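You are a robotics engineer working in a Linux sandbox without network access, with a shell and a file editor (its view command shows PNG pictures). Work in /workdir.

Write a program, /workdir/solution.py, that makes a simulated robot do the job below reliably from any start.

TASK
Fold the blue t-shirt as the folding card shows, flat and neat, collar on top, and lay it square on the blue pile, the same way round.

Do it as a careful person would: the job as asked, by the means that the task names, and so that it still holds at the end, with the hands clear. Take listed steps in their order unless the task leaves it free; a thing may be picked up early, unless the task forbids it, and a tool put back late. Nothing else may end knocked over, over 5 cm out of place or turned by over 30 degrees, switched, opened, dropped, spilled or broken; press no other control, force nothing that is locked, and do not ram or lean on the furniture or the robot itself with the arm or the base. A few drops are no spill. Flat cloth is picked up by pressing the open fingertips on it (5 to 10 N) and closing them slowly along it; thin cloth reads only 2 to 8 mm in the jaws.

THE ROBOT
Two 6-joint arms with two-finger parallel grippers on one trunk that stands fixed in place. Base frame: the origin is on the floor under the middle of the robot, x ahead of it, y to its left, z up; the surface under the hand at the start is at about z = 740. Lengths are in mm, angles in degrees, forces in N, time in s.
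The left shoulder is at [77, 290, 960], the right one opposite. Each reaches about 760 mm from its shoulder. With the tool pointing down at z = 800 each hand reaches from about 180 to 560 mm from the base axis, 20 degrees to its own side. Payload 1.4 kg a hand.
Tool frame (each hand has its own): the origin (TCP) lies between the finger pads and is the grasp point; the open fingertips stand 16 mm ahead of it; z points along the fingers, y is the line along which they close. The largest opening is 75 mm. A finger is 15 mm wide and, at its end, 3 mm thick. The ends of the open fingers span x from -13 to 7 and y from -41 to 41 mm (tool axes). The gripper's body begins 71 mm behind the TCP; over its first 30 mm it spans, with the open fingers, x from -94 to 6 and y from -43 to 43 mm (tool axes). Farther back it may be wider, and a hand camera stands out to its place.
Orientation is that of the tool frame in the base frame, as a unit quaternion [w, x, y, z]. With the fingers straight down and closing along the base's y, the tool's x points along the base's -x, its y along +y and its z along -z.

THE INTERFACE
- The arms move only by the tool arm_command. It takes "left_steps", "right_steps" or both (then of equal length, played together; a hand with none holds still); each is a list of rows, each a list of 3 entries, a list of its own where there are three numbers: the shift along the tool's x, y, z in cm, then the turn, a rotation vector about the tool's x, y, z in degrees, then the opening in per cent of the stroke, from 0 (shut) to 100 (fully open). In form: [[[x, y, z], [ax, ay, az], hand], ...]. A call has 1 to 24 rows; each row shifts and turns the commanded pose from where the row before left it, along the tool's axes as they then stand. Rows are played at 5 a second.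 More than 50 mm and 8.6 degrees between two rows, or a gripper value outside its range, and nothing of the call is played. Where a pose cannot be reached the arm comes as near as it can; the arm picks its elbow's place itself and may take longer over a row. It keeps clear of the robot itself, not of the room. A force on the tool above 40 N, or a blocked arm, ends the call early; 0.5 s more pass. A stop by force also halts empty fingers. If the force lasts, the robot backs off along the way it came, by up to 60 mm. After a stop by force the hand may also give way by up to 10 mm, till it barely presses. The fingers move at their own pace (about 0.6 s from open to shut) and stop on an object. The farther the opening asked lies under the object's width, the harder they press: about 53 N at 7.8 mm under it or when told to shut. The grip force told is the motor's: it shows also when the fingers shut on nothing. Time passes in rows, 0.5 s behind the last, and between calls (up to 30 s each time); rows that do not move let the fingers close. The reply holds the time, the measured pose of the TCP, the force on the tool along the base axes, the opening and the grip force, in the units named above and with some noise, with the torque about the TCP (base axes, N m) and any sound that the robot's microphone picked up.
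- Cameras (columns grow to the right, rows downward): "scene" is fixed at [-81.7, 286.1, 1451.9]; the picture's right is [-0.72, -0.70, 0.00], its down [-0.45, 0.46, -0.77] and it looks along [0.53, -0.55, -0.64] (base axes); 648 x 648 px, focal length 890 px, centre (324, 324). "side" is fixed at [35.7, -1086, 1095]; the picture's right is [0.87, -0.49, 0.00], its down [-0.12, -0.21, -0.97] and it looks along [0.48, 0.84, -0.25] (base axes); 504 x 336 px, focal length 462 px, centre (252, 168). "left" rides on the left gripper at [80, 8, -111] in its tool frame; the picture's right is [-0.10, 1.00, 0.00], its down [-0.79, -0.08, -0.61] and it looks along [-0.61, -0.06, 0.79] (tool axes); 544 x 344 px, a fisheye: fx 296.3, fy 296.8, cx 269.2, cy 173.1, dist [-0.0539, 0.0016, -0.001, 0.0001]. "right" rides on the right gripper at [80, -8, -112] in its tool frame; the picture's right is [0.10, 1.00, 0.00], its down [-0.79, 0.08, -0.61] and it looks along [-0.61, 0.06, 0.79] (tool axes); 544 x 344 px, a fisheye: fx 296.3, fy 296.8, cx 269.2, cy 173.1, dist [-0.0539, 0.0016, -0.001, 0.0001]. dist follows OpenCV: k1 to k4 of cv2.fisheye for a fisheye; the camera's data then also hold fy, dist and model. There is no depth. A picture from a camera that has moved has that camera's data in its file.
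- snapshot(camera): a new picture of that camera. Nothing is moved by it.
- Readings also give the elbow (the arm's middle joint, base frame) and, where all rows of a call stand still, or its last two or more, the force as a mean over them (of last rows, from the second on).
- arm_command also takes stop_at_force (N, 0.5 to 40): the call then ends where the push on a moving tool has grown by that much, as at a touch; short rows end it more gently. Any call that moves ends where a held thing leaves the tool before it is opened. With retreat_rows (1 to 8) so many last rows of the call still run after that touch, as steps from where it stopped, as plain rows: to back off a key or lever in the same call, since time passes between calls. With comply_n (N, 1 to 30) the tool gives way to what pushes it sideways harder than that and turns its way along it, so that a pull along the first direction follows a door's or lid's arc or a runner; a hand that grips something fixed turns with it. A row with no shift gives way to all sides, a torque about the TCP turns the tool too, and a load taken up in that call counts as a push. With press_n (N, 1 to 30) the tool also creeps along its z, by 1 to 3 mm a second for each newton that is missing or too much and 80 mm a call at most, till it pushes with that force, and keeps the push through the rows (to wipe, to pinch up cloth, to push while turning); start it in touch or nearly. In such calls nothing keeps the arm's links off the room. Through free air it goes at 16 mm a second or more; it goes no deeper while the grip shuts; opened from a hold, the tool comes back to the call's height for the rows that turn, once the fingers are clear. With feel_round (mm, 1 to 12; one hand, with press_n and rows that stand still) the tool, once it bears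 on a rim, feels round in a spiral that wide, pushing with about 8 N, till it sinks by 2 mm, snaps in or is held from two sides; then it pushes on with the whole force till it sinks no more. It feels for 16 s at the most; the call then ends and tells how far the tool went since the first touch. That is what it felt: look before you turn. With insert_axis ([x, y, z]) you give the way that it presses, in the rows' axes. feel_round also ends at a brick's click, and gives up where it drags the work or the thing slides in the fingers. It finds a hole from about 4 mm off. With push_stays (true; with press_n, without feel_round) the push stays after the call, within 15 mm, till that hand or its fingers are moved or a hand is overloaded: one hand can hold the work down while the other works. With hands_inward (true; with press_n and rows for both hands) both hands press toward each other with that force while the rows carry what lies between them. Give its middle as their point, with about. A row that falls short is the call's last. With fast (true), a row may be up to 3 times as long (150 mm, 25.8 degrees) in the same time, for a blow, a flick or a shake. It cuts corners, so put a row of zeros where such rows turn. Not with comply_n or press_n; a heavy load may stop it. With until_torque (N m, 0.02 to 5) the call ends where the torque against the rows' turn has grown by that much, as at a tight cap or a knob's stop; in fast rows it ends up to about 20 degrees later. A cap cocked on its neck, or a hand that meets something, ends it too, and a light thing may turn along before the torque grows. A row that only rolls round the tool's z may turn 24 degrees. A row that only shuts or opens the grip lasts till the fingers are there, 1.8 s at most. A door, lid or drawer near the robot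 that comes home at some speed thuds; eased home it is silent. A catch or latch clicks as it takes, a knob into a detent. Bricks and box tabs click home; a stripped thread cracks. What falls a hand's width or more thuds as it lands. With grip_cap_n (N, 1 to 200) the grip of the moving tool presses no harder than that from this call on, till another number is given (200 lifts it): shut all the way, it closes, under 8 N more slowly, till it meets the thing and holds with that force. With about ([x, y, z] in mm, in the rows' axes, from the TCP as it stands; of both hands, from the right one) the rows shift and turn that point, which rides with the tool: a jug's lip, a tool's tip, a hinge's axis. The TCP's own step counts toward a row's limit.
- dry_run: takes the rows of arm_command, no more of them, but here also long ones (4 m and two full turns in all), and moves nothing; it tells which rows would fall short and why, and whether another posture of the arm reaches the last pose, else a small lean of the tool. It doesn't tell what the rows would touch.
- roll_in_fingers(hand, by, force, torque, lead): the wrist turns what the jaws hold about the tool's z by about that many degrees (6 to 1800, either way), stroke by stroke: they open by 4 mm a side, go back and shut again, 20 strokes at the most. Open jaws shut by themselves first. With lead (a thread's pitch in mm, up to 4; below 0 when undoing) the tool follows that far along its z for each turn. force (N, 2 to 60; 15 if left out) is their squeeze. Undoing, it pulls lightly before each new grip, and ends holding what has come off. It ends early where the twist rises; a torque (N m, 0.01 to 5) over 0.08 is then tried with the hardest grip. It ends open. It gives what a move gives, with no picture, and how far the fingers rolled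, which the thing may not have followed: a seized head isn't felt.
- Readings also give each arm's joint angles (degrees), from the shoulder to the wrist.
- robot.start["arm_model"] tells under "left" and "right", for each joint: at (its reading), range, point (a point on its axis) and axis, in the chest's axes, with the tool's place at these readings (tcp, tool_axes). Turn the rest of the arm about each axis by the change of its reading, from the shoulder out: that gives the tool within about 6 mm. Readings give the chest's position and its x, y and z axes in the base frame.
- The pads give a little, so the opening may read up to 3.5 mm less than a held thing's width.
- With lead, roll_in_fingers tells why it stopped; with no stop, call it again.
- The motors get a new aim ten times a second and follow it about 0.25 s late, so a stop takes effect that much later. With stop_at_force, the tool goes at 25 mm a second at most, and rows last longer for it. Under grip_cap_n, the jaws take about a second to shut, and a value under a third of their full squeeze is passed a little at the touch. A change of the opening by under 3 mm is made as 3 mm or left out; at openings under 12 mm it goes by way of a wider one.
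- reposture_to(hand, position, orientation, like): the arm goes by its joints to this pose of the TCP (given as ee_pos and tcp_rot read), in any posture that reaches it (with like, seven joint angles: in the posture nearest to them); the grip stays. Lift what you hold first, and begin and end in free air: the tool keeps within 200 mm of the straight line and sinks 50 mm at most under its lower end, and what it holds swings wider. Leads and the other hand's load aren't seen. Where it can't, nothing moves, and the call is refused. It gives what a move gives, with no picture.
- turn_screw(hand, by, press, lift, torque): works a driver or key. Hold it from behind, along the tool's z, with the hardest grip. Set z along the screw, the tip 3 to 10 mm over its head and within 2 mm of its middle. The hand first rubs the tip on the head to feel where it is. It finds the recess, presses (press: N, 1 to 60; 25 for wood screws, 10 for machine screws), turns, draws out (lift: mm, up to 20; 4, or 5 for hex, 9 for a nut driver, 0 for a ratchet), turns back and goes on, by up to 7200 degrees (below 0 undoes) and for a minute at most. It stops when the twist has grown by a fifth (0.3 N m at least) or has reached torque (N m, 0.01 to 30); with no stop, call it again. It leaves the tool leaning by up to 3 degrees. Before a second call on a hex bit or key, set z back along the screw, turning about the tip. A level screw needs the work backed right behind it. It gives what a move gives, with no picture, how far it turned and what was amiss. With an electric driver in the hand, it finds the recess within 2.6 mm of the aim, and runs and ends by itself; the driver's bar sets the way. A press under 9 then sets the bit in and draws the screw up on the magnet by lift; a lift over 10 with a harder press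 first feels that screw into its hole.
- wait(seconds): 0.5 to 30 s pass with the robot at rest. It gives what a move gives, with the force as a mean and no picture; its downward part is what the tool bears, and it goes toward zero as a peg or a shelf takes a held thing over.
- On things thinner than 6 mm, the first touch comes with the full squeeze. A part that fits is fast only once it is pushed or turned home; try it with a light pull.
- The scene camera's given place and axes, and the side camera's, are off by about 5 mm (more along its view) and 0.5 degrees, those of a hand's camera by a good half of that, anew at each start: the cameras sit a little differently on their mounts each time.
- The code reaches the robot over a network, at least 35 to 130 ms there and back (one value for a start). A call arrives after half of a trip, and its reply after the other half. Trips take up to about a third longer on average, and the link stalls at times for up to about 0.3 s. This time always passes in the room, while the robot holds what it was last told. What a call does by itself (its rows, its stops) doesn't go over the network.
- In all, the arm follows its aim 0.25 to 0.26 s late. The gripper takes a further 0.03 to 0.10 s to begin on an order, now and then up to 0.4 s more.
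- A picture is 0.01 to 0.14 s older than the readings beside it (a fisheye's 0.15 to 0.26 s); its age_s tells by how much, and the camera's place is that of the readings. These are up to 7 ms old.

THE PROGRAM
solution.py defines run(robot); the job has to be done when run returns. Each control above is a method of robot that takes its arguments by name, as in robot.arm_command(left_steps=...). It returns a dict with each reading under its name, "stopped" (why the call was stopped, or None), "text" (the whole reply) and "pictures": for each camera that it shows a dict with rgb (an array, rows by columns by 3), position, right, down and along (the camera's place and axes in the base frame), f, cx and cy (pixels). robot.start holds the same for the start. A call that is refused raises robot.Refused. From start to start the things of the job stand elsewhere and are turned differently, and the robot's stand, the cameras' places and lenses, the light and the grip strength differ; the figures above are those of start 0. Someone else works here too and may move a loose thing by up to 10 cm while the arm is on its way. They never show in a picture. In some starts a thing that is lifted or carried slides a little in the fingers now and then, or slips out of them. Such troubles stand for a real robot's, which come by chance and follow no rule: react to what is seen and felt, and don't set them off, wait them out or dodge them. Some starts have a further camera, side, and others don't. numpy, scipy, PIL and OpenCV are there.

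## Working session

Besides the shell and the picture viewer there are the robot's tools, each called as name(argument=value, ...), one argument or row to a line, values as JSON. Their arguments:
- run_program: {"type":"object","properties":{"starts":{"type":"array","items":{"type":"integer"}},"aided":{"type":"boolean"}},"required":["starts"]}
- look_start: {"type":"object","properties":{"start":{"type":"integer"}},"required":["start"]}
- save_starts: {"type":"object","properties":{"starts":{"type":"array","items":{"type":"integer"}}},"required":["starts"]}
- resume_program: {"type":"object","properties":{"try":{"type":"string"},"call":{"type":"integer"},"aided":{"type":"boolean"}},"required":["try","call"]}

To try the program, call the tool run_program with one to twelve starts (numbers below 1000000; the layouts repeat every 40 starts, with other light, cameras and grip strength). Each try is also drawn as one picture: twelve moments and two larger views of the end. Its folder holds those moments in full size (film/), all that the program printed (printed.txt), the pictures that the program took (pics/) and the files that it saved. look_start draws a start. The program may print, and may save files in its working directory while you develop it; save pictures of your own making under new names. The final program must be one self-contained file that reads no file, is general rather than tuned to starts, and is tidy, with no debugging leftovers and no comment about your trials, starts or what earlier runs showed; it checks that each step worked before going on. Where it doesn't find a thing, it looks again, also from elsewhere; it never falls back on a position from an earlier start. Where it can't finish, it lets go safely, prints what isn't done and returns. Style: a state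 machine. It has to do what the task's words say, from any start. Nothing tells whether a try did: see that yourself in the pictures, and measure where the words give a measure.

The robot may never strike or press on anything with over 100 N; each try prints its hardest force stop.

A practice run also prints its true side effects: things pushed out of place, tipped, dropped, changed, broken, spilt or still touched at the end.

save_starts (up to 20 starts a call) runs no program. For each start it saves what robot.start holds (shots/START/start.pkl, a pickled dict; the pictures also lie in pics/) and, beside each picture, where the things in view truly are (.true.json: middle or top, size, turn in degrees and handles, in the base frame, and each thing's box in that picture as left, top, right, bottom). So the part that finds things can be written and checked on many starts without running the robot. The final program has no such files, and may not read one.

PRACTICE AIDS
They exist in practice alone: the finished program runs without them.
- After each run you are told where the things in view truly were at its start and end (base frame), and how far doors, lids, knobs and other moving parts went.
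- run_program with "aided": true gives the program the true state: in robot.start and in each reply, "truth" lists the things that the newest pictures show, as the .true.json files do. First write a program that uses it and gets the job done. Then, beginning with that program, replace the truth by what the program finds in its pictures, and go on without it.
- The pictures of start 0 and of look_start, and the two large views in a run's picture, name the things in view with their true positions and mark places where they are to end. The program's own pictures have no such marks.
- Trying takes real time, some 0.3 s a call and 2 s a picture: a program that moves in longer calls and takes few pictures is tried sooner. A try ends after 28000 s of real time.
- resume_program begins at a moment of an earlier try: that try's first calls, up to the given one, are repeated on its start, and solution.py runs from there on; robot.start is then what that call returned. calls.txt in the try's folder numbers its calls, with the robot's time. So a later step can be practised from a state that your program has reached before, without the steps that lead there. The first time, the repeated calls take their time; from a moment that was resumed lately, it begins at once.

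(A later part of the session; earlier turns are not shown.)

View /workdir/v/scenes0.png

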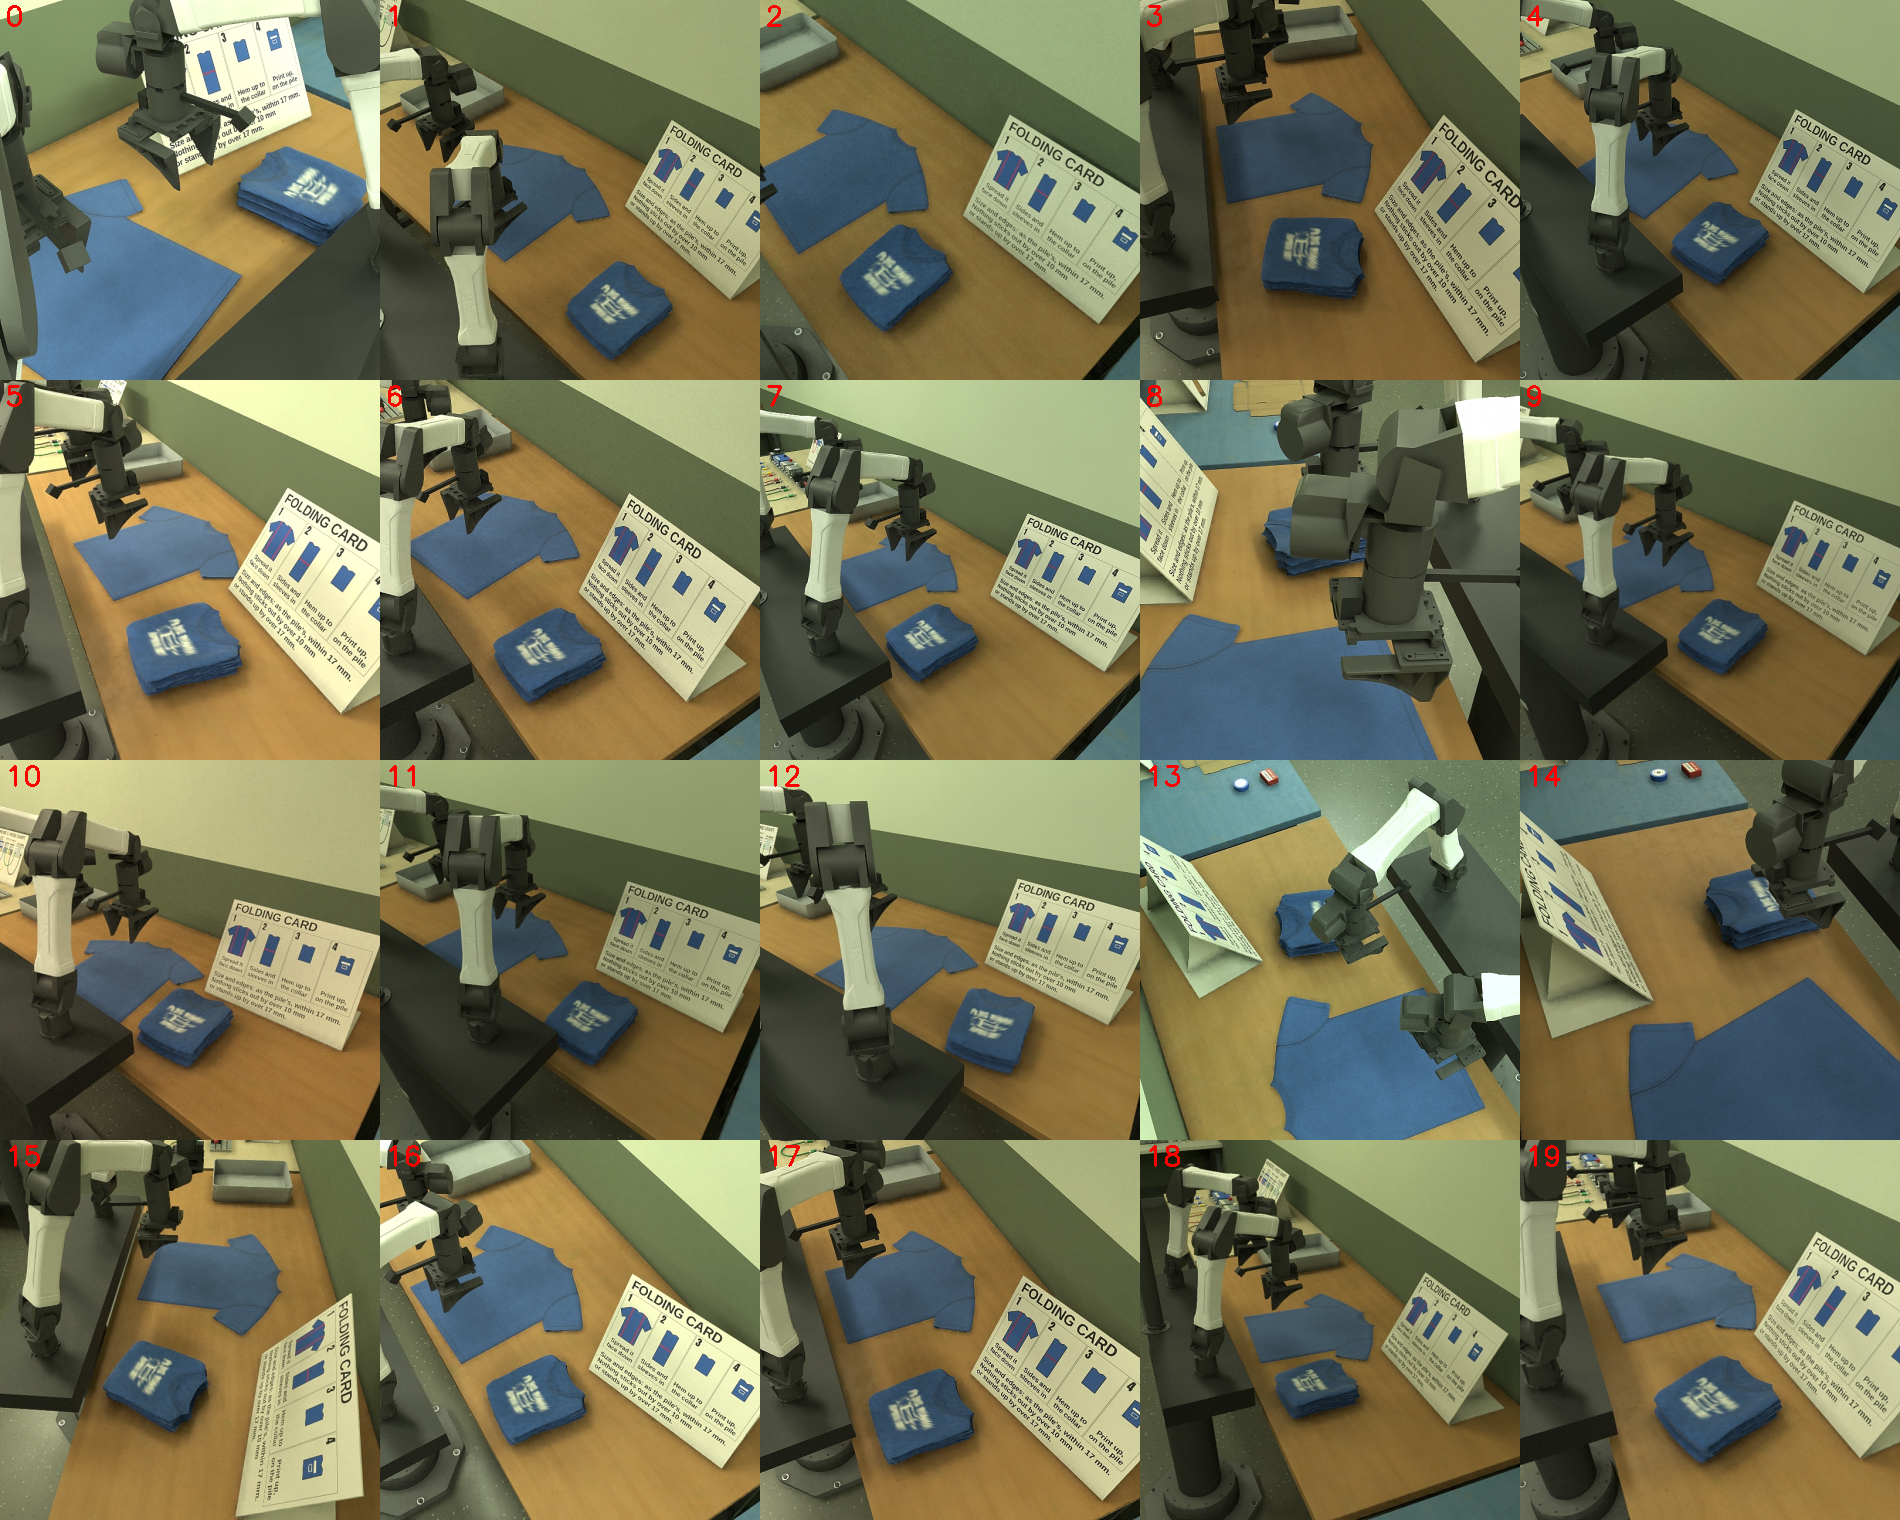

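View /workdir/v/sides0.png

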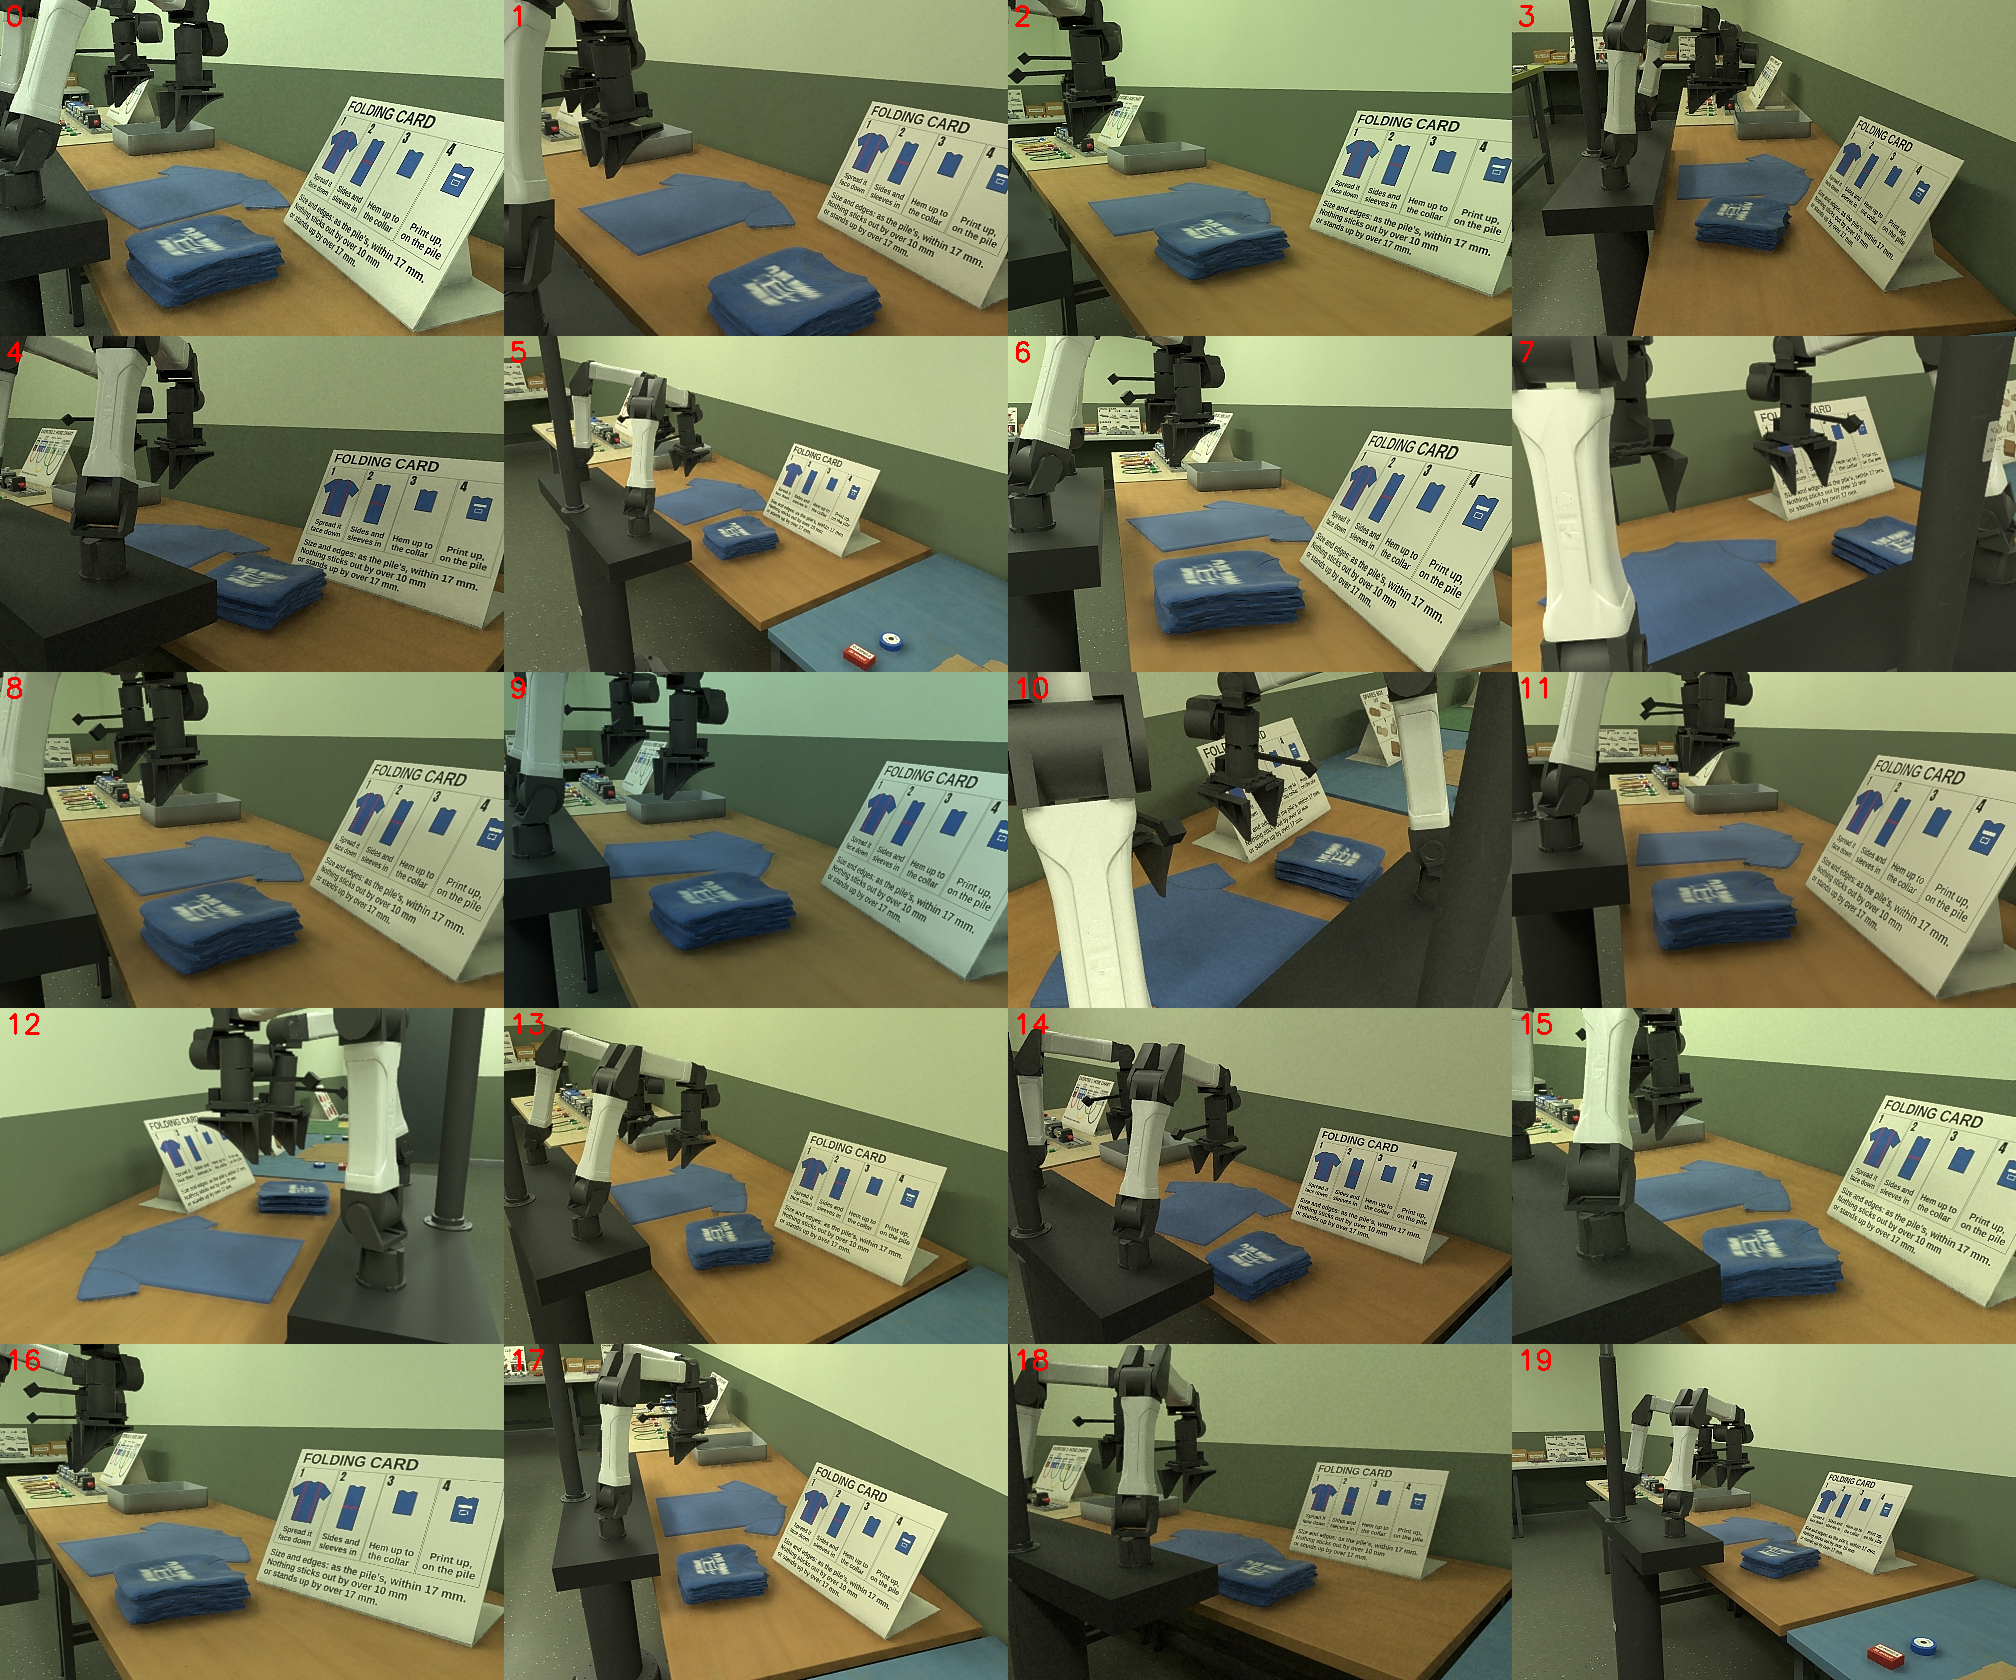

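```bash
cd /workdir; cat > solution.py <<'E'
import numpy as np, time, os, sys
from scipy.spatial.transform import Rotation as Rot
np.set_printoptions(precision=1, suppress=True, linewidth=200)
def quat(q): return Rot.from_quat([q[1],q[2],q[3],q[0]]).as_matrix()
DOWN=np.diag([-1.,1,-1])
def ori(yaw,tilt=0):
    return Rot.from_euler('z',yaw,degrees=True).as_matrix()@Rot.from_euler('y',-tilt,degrees=True).as_matrix()@DOWN
def run(robot):
    print(os.getcwd(), [a for a in dir(robot) if not a.startswith('_')])
    r=robot.start
    print(r['truth'])
    cmd={h:[np.array(r[h+'_ee_pos']),quat(r[h+'_tcp_rot'])] for h in ('left','right')}
    def show(tag,r,h='right'):
        e=Rot.from_matrix(quat(r[h+'_tcp_rot'])@cmd[h][1].T).as_rotvec(degrees=True)
        print(tag,'t',r['time_s'],'pos',r[h+'_ee_pos'],'err',np.array(r[h+'_ee_pos'])-cmd[h][0],e,'F',r[h+'_ft_force'],'gap',r[h+'_finger_gap'],r[h+'_finger_force'],r['stopped'],list(r.get('pictures',{})),'real %.1f'%(time.time()-t0))
    t0=time.time()
    def move(h,p,R,g,step=30,n=None,**kw):
        p0,R0=cmd[h]; p=np.array(p,float)
        rv=Rot.from_matrix(R0.T@R).as_rotvec(degrees=True)
        n=n or int(max(1,np.ceil(np.linalg.norm(p-p0)/step),np.ceil(np.linalg.norm(rv)/8)))
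        rows=[];Rk=R0
        for k in range(n):
            rows.append([(Rk.T@(p-p0)/n/10).tolist(),(rv/n).tolist(),g]); Rk=Rk@Rot.from_rotvec(rv/n,degrees=True).as_matrix()
        r=robot.arm_command(**{h+'_steps':rows},**kw); cmd[h]=[p,R]; show('mv',r,h); return r
    sh=[t for t in r['truth'] if 'neck' in t][0] if isinstance(r['truth'],list) else [t for t in r['truth']['things'] if 'neck' in t][0]
    tip=np.array(sh['own_corners'][3]); print(tip)
    r=move('right',[400,-200,900],DOWN,100); print(r['text'])
    for k in range(3): r=move('right',[400,-200,900],DOWN,100,n=2)
    p=np.array([tip[0]-10,tip[1]+35,800]); R=ori(10,25)
    r=move('right',p,R,60)
    r=move('right',p,R,60,n=2)
    robot.snapshot(camera='right')
    p[2]=730
    r=move('right',p,R,60,step=5,stop_at_force=6); print(r['text'])
    r=robot.arm_command(right_steps=[[[0,0,0],[0,0,0],60]]*3); show('still',r)
    r=robot.arm_command(right_steps=[[[0,0,0],[0,0,0],60]]*5,press_n=7); show('press',r); print(r['text'])
    r=robot.arm_command(right_steps=[[[0,0,0],[0,0,0],g] for g in (60,50,40,30,20,10,0,0,0)],press_n=7); show('pinch',r); print(r['text'])
    robot.snapshot(camera='right')
    cmd['right'][0]=np.array(r['right_ee_pos'])
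    p=cmd['right'][0].copy(); q=p.copy()
    for a in (30,60,90,120,150,170):
        q=p+[0,125*(1-np.cos(np.radians(a))),110*np.sin(np.radians(a))]
        r=move('right',q,R,0,step=15)
        if a in (60,120,170): robot.snapshot(camera='scene')
    print(r['truth'])
    r=move('right',q,R,60,n=4)
    r=move('right',q+[-50,0,150],R,60)
    robot.snapshot(camera='scene');robot.snapshot(camera='right')
E
```

```text
(no output)
```

run_program(
  starts=[3],
  aided=true,
)

```text
start 3: the program ran to its end; ended at 32 s after 25 calls; force stops 0; side effects: none; picture: runs/003_start3/film.png
truly, at the start (base frame, mm): blue t-shirt middle [425.0, 40.0, 742.0], its own corners (two of the hem, then the upper outer ends) [[196.0, -131.0, 742.0], [191.0, 202.0, 742.0], [534.0, 293.0, 742.0], [544.0, -210.0, 743.0]], the middle of its top edge [628.0, 43.0, 742.0], 100% lying open; folded blue t-shirt middle [378.0, -363.0, 792.0], turned -109.0 degrees; folded blue t-shirt middle [386.0, -370.0, 771.0], turned -107.0 degrees; folded blue t-shirt middle [382.0, -361.0, 750.0], turned -110.0 degrees
truly, at the end (base frame, mm): blue t-shirt middle [448.0, 55.0, 746.0], its own corners (two of the hem, then the upper outer ends) [[288.0, -139.0, 742.0], [203.0, 164.0, 742.0], [536.0, 283.0, 741.0], [579.0, 28.0, 754.0]], the middle of its top edge [646.0, 40.0, 742.0], 78% lying open; folded blue t-shirt middle [378.0, -363.0, 792.0], turned -109.0 degrees; folded blue t-shirt middle [386.0, -370.0, 771.0], turned -107.0 degrees; folded blue t-shirt middle [382.0, -361.0, 750.0], turned -110.0 degrees
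moment: [0.03, 0.01, 0.01]
left_finger_gap: 75.0
left_finger_force: 0.0
left_joint angles: [16.6, 14.1, 0.0, 90.5, 75.3, 89.4, 16.2]
left_elbow: [141.0, 276.1, 1216.1]
right_ee_pos: [570.8, -165.2, 759.0]
right_tcp_rot: [0.26, -0.077, 0.962, 0.033]
right_ft_force: [-6.1, -1.8, 8.2]
right_mean force: [-5.95, -1.33, 6.36]
right_moment: [-0.05, 0.04, 0.01]
right_finger_gap: 2.5
right_finger_force: 48.9
right_joint angles: [14.8, 52.6, 0.0, 82.7, 14.4, 91.4, 5.3]
right_elbow: [281.9, -241.1, 1119.9]
right joints allow a turn about the tool's z of: [110.0, -120.0]
chest position: [-0.2, -0.1, 960.1]
chest axes: [[1.0, 0.0, 0.0002], [0.0, 1.0, 0.0], [-0.0002, 0.0, 1.0]]
mv t 20.6 pos [551.6, -156.0, 765.8] err [-19.2  -7.5 -48.2] [ 1.2 -0.3  0.1] F [1.1, -1.1, -2.0] gap 2.5 48.8 None [] real 93.6
mv t 22.3 pos [551.8, -110.0, 808.5] err [-19.   -7.3 -45.8] [ 1.  -0.4  0.3] F [0.7, -0.2, -2.0] gap 2.5 49.0 None [] real 109.8
mv t 24.1 pos [556.1, -44.4, 850.8] err [-14.7  -4.2 -18.2] [ 2.3 -2.6  0.7] F [-7.2, -4.2, -1.3] gap 2.5 48.8 None [] real 127.0
mv t 25.8 pos [559.5, 20.5, 839.5] err [-11.3  -1.8 -14.8] [ 2.7 -3.   0.5] F [-5.4, -4.2, -0.5] gap 2.5 49.0 None [] real 141.9
mv t 26.9 pos [557.2, 27.9, 828.9] err [-13.6 -40.2  14.9] [ 2.3 -2.2  0.2] F [-2.3, -1.9, 1.4] gap 2.5 49.5 None [] real 154.4
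mv t 28.1 pos [552.1, 30.8, 809.0] err [-18.7 -52.1  30.9] [ 1.5 -1.2  0.3] F [-1.5, -1.5, 2.1] gap 2.5 49.3 None [] real 164.6
[{'name': 'blue t-shirt', 'centre': [448.0, 53.0, 747.0], 'corners': [[284.0, -141.0, 742.0], [650.0, -41.0, 743.0], [525.0, 289.0, 742.0], [203.0, 164.0, 742.0]], 'top_z': 802.0, 'own_corners': [[284.0, -141.0, 742.0], [203.0, 164.0, 742.0], [536.0, 283.0, 741.0], [561.0, 15.0, 778.0]], 'lies_open': 0.78, 'neck': [646.0, 40.0, 742.0]}, {'name': 'folded blue t-shirt', 'centre': [382.0, -361.0, 750.0], 'size': [189.0, 229.0, 21.0], 'yaw': -110.0, 'tilt': 0, 'foot_top_z': [738.0, 762.0]}, {'name': 'folded blue t-shirt', 'centre': [378.0, -363.0, 792.0], 'size': [189.0, 229.0, 21.0], 'yaw': -109.0, 'tilt': 0, 'foot_top_z': [782.0, 802.0]}, {'name': 'folded blue t-shirt', 'centre': [386.0, -370.0, 771.0], 'size': [189.0, 229.0, 21.0], 'yaw': -107.0, 'tilt': 0, 'foot_top_z': [758.0, 783.0]}]
mv t 29.9 pos [553.1, 31.6, 809.3] err [-17.7 -51.3  31.2] [ 1.6 -1.5  0.3] F [-1.4, -1.4, 1.2] gap 45.0 0.2 None [] real 176.0
mv t 31.7 pos [503.7, 32.6, 933.4] err [-17.1 -50.3   5.3] [ 1.6 -1.2  0.6] F [0.9, 0.3, -1.8] gap 45.0 0.0 None [] real 177.2
```

```bash
cd /workdir; ls runs runs/003_start3 runs/003_start3/*/; cat runs/003_start3/calls.txt; cut -c1-260 runs/003_start3/printed.txt | grep -v '^left_\|^chest\|^\[{' | head -90
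```

```text
runs:
003_start3

runs/003_start3:
calls.txt
film
film.png
pics
printed.txt
solution.py

runs/003_start3/film/:
00_0s.png
01_6s.png
02_6s.png
03_12s.png
04_19s.png
05_22s.png
06_22s.png
07_26s.png
08_28s.png
09_32s.png
10_32s.png
11_32s.png

runs/003_start3/pics/:
000_left.json
000_left.png
000_right.json
000_right.png
000_scene.json
000_scene.png
000_side.json
000_side.png
008_right.json
008_right.png
015_right.json
015_right.png
018_scene.json
018_scene.png
021_scene.json
021_scene.png
024_scene.json
024_scene.png
027_scene.json
027_scene.png
028_right.json
028_right.png
1 2.4 s arm_command
2 3.5 s arm_command
3 4.5 s arm_command
4 5.7 s arm_command
5 7.5 s arm_command
6 8.6 s arm_command
7 8.7 s snapshot
8 12.4 s arm_command
9 13.6 s arm_command
10 15.2 s arm_command
11 19.1 s arm_command
12 19.2 s snapshot
13 20.6 s arm_command
14 22.3 s arm_command
15 22.4 s snapshot
16 24.1 s arm_command
17 25.8 s arm_command
18 25.9 s snapshot
19 26.9 s arm_command
20 28.1 s arm_command
21 28.2 s snapshot
22 29.9 s arm_command
23 31.7 s arm_command
24 31.8 s snapshot
25 32.0 s snapshot
/workdir/runs/003_start3 ['Refused', 'start']
[ 544. -210.  743.]
mv t 2.4 pos [393.5, -199.3, 902.7] err [-6.5  0.7  2.7] [ 0.2  0.7 -0.7] F [-4.3, -1.1, -0.2] gap 75.0 0.0 None [] real 2.0
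time_s: 2.4
right_ee_pos: [393.5, -199.3, 902.7]
right_tcp_rot: [-0.006, 0.006, 1.0, 0.002]
right_ft_force: [-4.3, -1.1, -0.2]
right_moment: [0.06, 0.02, -0.06]
right_finger_gap: 75.0
right_finger_force: 0.0
right_joint angles: [14.7, 28.5, 0.0, 86.7, 65.5, 89.6, 15.4]
right_elbow: [200.9, -263.0, 1192.1]
right joints allow a turn about the tool's z of: [100.0, -140.0]
mv t 3.5 pos [394.3, -198.9, 902.4] err [-5.7  1.1  2.4] [ 0.3  0.5 -0.5] F [-3.5, -0.1, -0.5] gap 75.0 0.0 None [] real 2.8
mv t 4.5 pos [394.4, -198.9, 902.5] err [-5.6  1.1  2.5] [ 0.3  0.3 -0.5] F [-3.2, -0.2, -0.7] gap 75.0 0.1 None [] real 3.9
mv t 5.7 pos [394.4, -198.9, 902.5] err [-5.6  1.1  2.5] [ 0.3  0.3 -0.5] F [-2.8, -0.2, -0.6] gap 75.0 0.0 None [] real 4.7
mv t 7.5 pos [527.0, -175.2, 805.6] err [-7.  -0.2  5.6] [ 0.8  1.3 -0.6] F [-2.7, -1.3, 0.5] gap 45.0 0.1 None [] real 6.9
mv t 8.6 pos [531.9, -174.3, 806.8] err [-2.1  0.7  6.8] [ 0.9  0.2 -0.5] F [-2.2, -0.6, 1.5] gap 45.0 0.0 None [] real 7.6
mv t 12.4 pos [545.9, -170.8, 760.4] err [11.9  4.2 30.4] [ 1.6 -2.6 -0.4] F [0.4, 0.3, 1.6] gap 45.0 0.0 stopped in row 14 (right hand): the force on the tool changed by as much as was asked; the commanded pose now lies on the row's line, as far along as the 
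time_s: 12.4
right_ee_pos: [545.9, -170.8, 760.4]
right_tcp_rot: [0.239, -0.079, 0.967, 0.03]
right_ft_force: [0.4, 0.3, 1.6]
right_moment: [-0.03, 0.0, -0.01]
right_finger_gap: 45.0
right_finger_force: 0.0
right_joint angles: [14.9, 49.0, 0.0, 88.3, 14.9, 91.5, 5.2]
right_elbow: [271.9, -243.2, 1133.0]
right joints allow a turn about the tool's z of: [110.0, -120.0]
stopped in row 14 (right hand): the force on the tool changed by as much as was asked; the commanded pose now lies on the row's line, as far along as the tool got
still t 13.6 pos [545.9, -170.8, 760.5] err [11.9  4.2 30.5] [ 1.6 -2.6 -0.4] F [1.0, -0.7, 1.0] gap 45.0 0.1 None [] real 33.4
press t 15.2 pos [551.9, -169.6, 759.8] err [17.9  5.4 29.8] [ 1.7 -3.1 -0.5] F [-6.1, -2.3, 4.1] gap 45.0 0.0 None [] real 50.7
time_s: 15.2
right_ee_pos: [551.9, -169.6, 759.8]
right_tcp_rot: [0.243, -0.078, 0.966, 0.03]
right_ft_force: [-6.1, -2.3, 4.1]
right_mean force: [-3.56, -0.93, 2.18]
right_moment: [-0.01, -0.02, -0.01]
right_finger_gap: 45.0
right_finger_force: 0.0
right_joint angles: [14.9, 50.0, 0.0, 86.8, 14.9, 91.5, 5.2]
right_elbow: [275.1, -243.1, 1130.0]
right joints allow a turn about the tool's z of: [110.0, -120.0]
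pinch t 19.1 pos [570.8, -165.2, 759.0] err [36.8  9.8 29. ] [ 2.2 -5.1 -0.5] F [-6.1, -1.8, 8.2] gap 2.5 48.9 None [] real 82.2
time_s: 19.1
right_ee_pos: [570.8, -165.2, 759.0]
right_tcp_rot: [0.26, -0.077, 0.962, 0.033]
right_ft_force: [-6.1, -1.8, 8.2]
right_mean force: [-5.95, -1.33, 6.36]
right_moment: [-0.05, 0.04, 0.01]
right_finger_gap: 2.5
right_finger_force: 48.9
right_joint angles: [14.8, 52.6, 0.0, 82.7, 14.4, 91.4, 5.3]
right_elbow: [281.9, -241.1, 1119.9]
right joints allow a turn about the tool's z of: [110.0, -120.0]
mv t 20.6 pos [551.6, -156.0, 765.8] err [-19.2  -7.5 -48.2] [ 1.2 -0.3  0.1] F [1.1, -1.1, -2.0] gap 2.5 48.8 None [] real 93.6
mv t 22.3 pos [551.8, -110.0, 808.5] err [-19.   -7.3 -45.8] [ 1.  -0.4  0.3] F [0.7, -0.2, -2.0] gap 2.5 49.0 None [] real 109.8
mv t 24.1 pos [556.1, -44.4, 850.8] err [-14.7  -4.2 -18.2] [ 2.3 -2.6  0.7] F [-7.2, -4.2, -1.3] gap 2.5 48.8 None [] real 127.0
mv t 25.8 pos [559.5, 20.5, 839.5] err [-11.3  -1.8 -14.8] [ 2.7 -3.   0.5] F [-5.4, -4.2, -0.5] gap 2.5 49.0 None [] real 141.9
mv t 26.9 pos [557.2, 27.9, 828.9] err [-13.6 -40.2  14.9] [ 2.3 -2.2  0.2] F [-2.3, -1.9, 1.4] gap 2.5 49.5 None [] real 154.4
mv t 28.1 pos [552.1, 30.8, 809.0] err [-18.7 -52.1  30.9] [ 1.5 -1.2  0.3] F [-1.5, -1.5, 2.1] gap 2.5 49.3 None [] real 164.6
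mv t 29.9 pos [553.1, 31.6, 809.3] err [-17.7 -51.3  31.2] [ 1.6 -1.5  0.3] F [-1.4, -1.4, 1.2] gap 45.0 0.2 None [] real 176.0
mv t 31.7 pos [503.7, 32.6, 933.4] err [-17.1 -50.3   5.3] [ 1.6 -1.2  0.6] F [0.9, 0.3, -1.8] gap 45.0 0.0 None [] real 177.2
```

View /workdir/runs/003_start3/film.png

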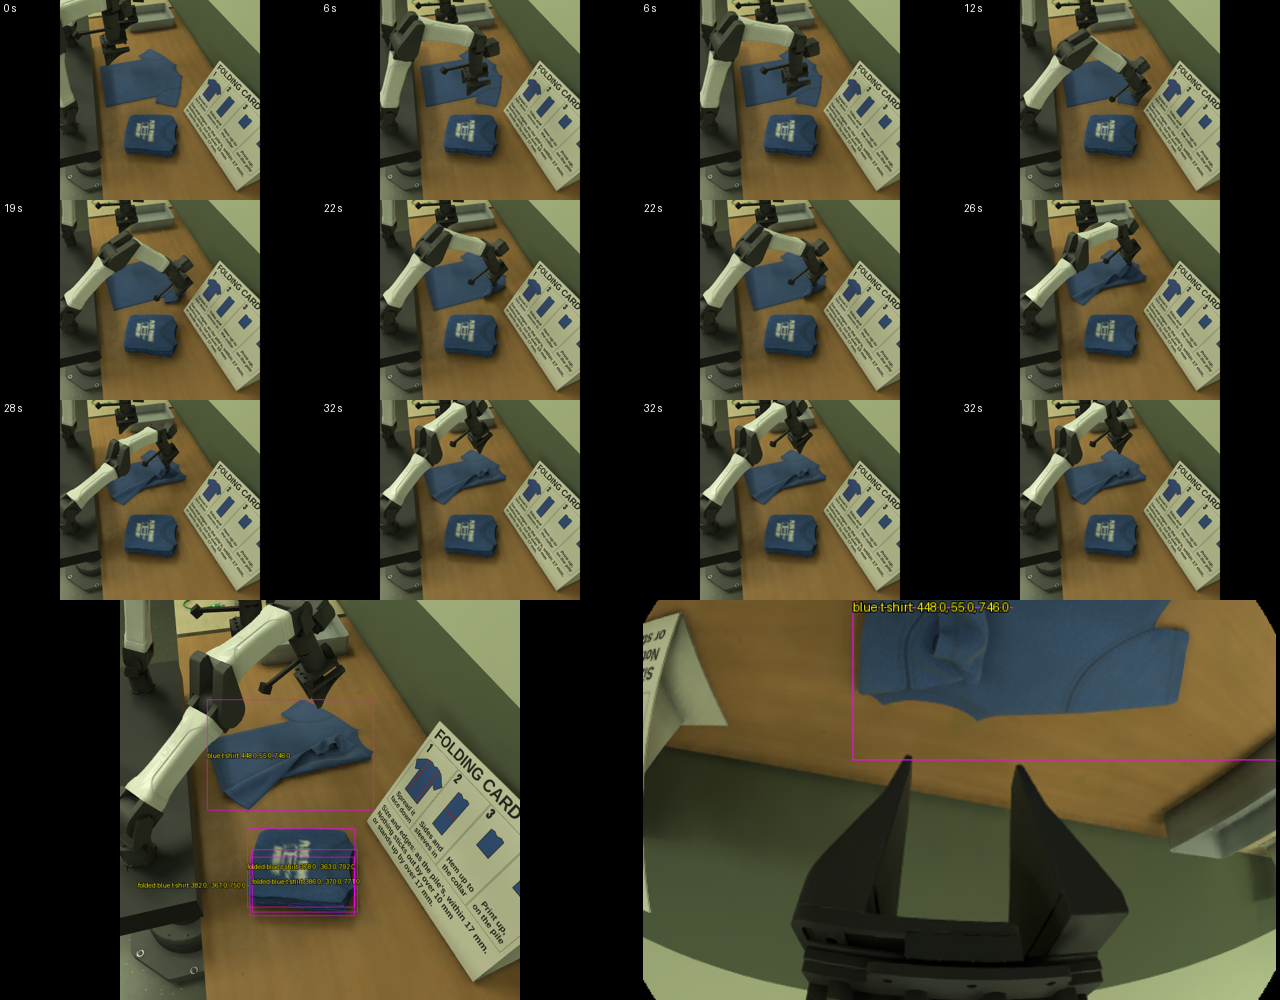

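```bash
cd /workdir; cat > tools/mont.py <<'E'
import sys,cv2,numpy as np,os
# mont.py out cols scale [crop x0,y0,x1,y1|-] files...
out,cols,sc,crop=sys.argv[1],int(sys.argv[2]),float(sys.argv[3]),sys.argv[4]
ims=[]
for f in sys.argv[5:]:
    im=cv2.imread(f)
    if crop!='-' and im.shape[0]==im.shape[1]:
        x0,y0,x1,y1=map(int,crop.split(',')); im=im[y0:y1,x0:x1]
    im=cv2.resize(im,None,fx=sc,fy=sc,interpolation=cv2.INTER_CUBIC if sc>1 else cv2.INTER_AREA)
    cv2.putText(im,os.path.basename(f)[:-4],(3,14),0,0.5,(0,255,255),1); ims.append(im)
rows=[]
for i in range(0,len(ims),cols):
    r=ims[i:i+cols]; h=max(x.shape[0] for x in r)
    rows.append(np.hstack([np.pad(x,((0,h-x.shape[0]),(0,0),(0,0))) for x in r]))
w=max(r.shape[1] for r in rows)
cv2.imwrite(out,np.vstack([np.pad(r,((0,0),(0,w-r.shape[1]),(0,0))) for r in rows]))
E
P=runs/003_start3/pics; python3 tools/mont.py v/a.png 3 1.3 120,60,480,400 $P/018_scene.png $P/021_scene.png $P/027_scene.png; python3 tools/mont.py v/b.png 2 1.3 - $P/008_right.png $P/015_right.png; python3 -c "
import cv2,numpy as np
a=cv2.imread('v/a.png');b=cv2.imread('v/b.png');w=max(a.shape[1],b.shape[1])
cv2.imwrite('v/a.png',np.vstack([np.pad(x,((0,0),(0,w-x.shape[1]),(0,0))) for x in (a,b)]))"; grep -n "mv t 24.1" -B2 -A2 runs/003_start3/printed.txt | cut -c1-200 | head -3
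```

```text
99-mv t 20.6 pos [551.6, -156.0, 765.8] err [-19.2  -7.5 -48.2] [ 1.2 -0.3  0.1] F [1.1, -1.1, -2.0] gap 2.5 48.8 None [] real 93.6
100-mv t 22.3 pos [551.8, -110.0, 808.5] err [-19.   -7.3 -45.8] [ 1.  -0.4  0.3] F [0.7, -0.2, -2.0] gap 2.5 49.0 None [] real 109.8
101:mv t 24.1 pos [556.1, -44.4, 850.8] err [-14.7  -4.2 -18.2] [ 2.3 -2.6  0.7] F [-7.2, -4.2, -1.3] gap 2.5 48.8 None [] real 127.0
```

View /workdir/v/a.png

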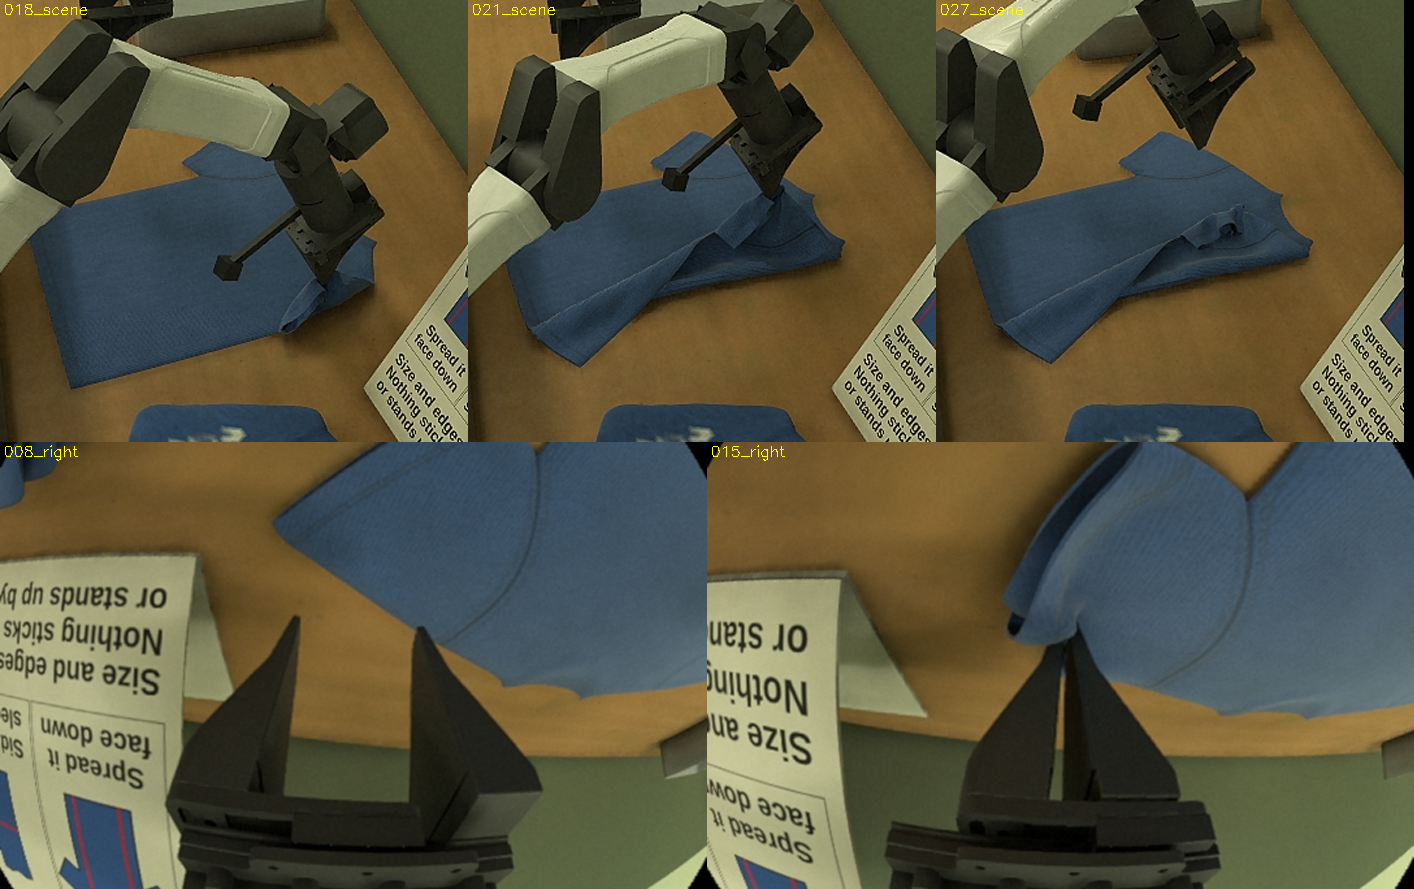

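```bash
cd /workdir; cat > tools/common.py <<'E'
import pickle,json,numpy as np,cv2,glob,os
np.set_printoptions(precision=1, suppress=True, linewidth=200)
def load(s): return pickle.load(open(f'/workdir/shots/{s}/start.pkl','rb'))
def truth(s):
    th={}
    for f in glob.glob(f'/workdir/shots/{s}/pics/*.true.json'):
        for t in json.load(open(f))['things']: th[(t['name'],tuple(t['centre']))]=t
    sh=[t for t in th.values() if 'neck' in t][0]
    pl=sorted([t for t in th.values() if 'folded' in t['name']],key=lambda t:-t['centre'][2])
    return sh,pl
def loadpic(f):
    f=f[:-4] if f.endswith('.png') else f
    c=json.load(open(f+'.json')); c={k:(np.array(v) if isinstance(v,list) else v) for k,v in c.items()}
    c['rgb']=cv2.imread(f+'.png')[:,:,::-1].copy(); return c
def proj(c,P):
    d=P-c['position']; x=d@c['right']; y=d@c['down']; z=d@c['along']
    if c.get('model')=='fisheye':
        r=np.hypot(x,y)+1e-9; t=np.arctan2(r,z); k=c['dist']; t2=t*t
        s=t*(1+t2*(k[0]+t2*(k[1]+t2*(k[2]+t2*k[3]))))/r
        s=np.where(t<1.3,s,1e3)
        return np.stack([c['cx']+c['f']*x*s,c['cy']+c['fy']*y*s],-1)
    z=np.where(z>1,z,1e-3)
    return np.stack([c['cx']+c['f']*x/z,c['cy']+c['f']*y/z],-1)
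def top(c,z=742,x0=100,x1=950,y0=-750,y1=650,res=2):
    X,Y=np.meshgrid(np.arange(x1,x0,-res),np.arange(y1,y0,-res),indexing='ij')
    uv=proj(c,np.stack([X,Y,np.full(X.shape,z)],-1).astype(float)).astype(np.float32)
    return cv2.remap(np.ascontiguousarray(c['rgb'][:,:,::-1]),uv[...,0],uv[...,1],cv2.INTER_LINEAR)
def shirt_frame(sh):
    oc=np.array(sh['own_corners'])[:,:2]; hm=(oc[0]+oc[1])/2; v=(oc[1]-oc[0])+(oc[2]-oc[3]); v/=np.linalg.norm(v)
    return hm,np.array([v[1],-v[0]]),v
E
cat > tools/t1.py <<'E'
from common import *
ims=[]
for s in [1,2,3,14,31,32,35,20,10,33,15,9]:
    d=load(s); im=top(d['pictures']['scene'],res=3)
    im2=top(d['pictures']['side'],res=3); m=im.sum(2)==0; im[m]=im2[m]
    for x in range(200,950,100): cv2.line(im,(0,(950-x)//3),(8,(950-x)//3),(0,255,255),1); cv2.putText(im,str(x),(10,(950-x)//3+4),0,0.35,(0,255,255),1)
    for y in range(-700,650,100): cv2.line(im,((650-y)//3,0),((650-y)//3,12 if y==0 else 5),(0,255,255),1)
    cv2.putText(im,str(s),(420,25),0,0.8,(0,0,255),2); ims.append(im)
cv2.imwrite('/workdir/v/a.png',np.vstack([np.hstack(ims[i*3:i*3+3]) for i in range(4)]))
E
cd tools; python3 t1.py
```

```text
(no output)
```

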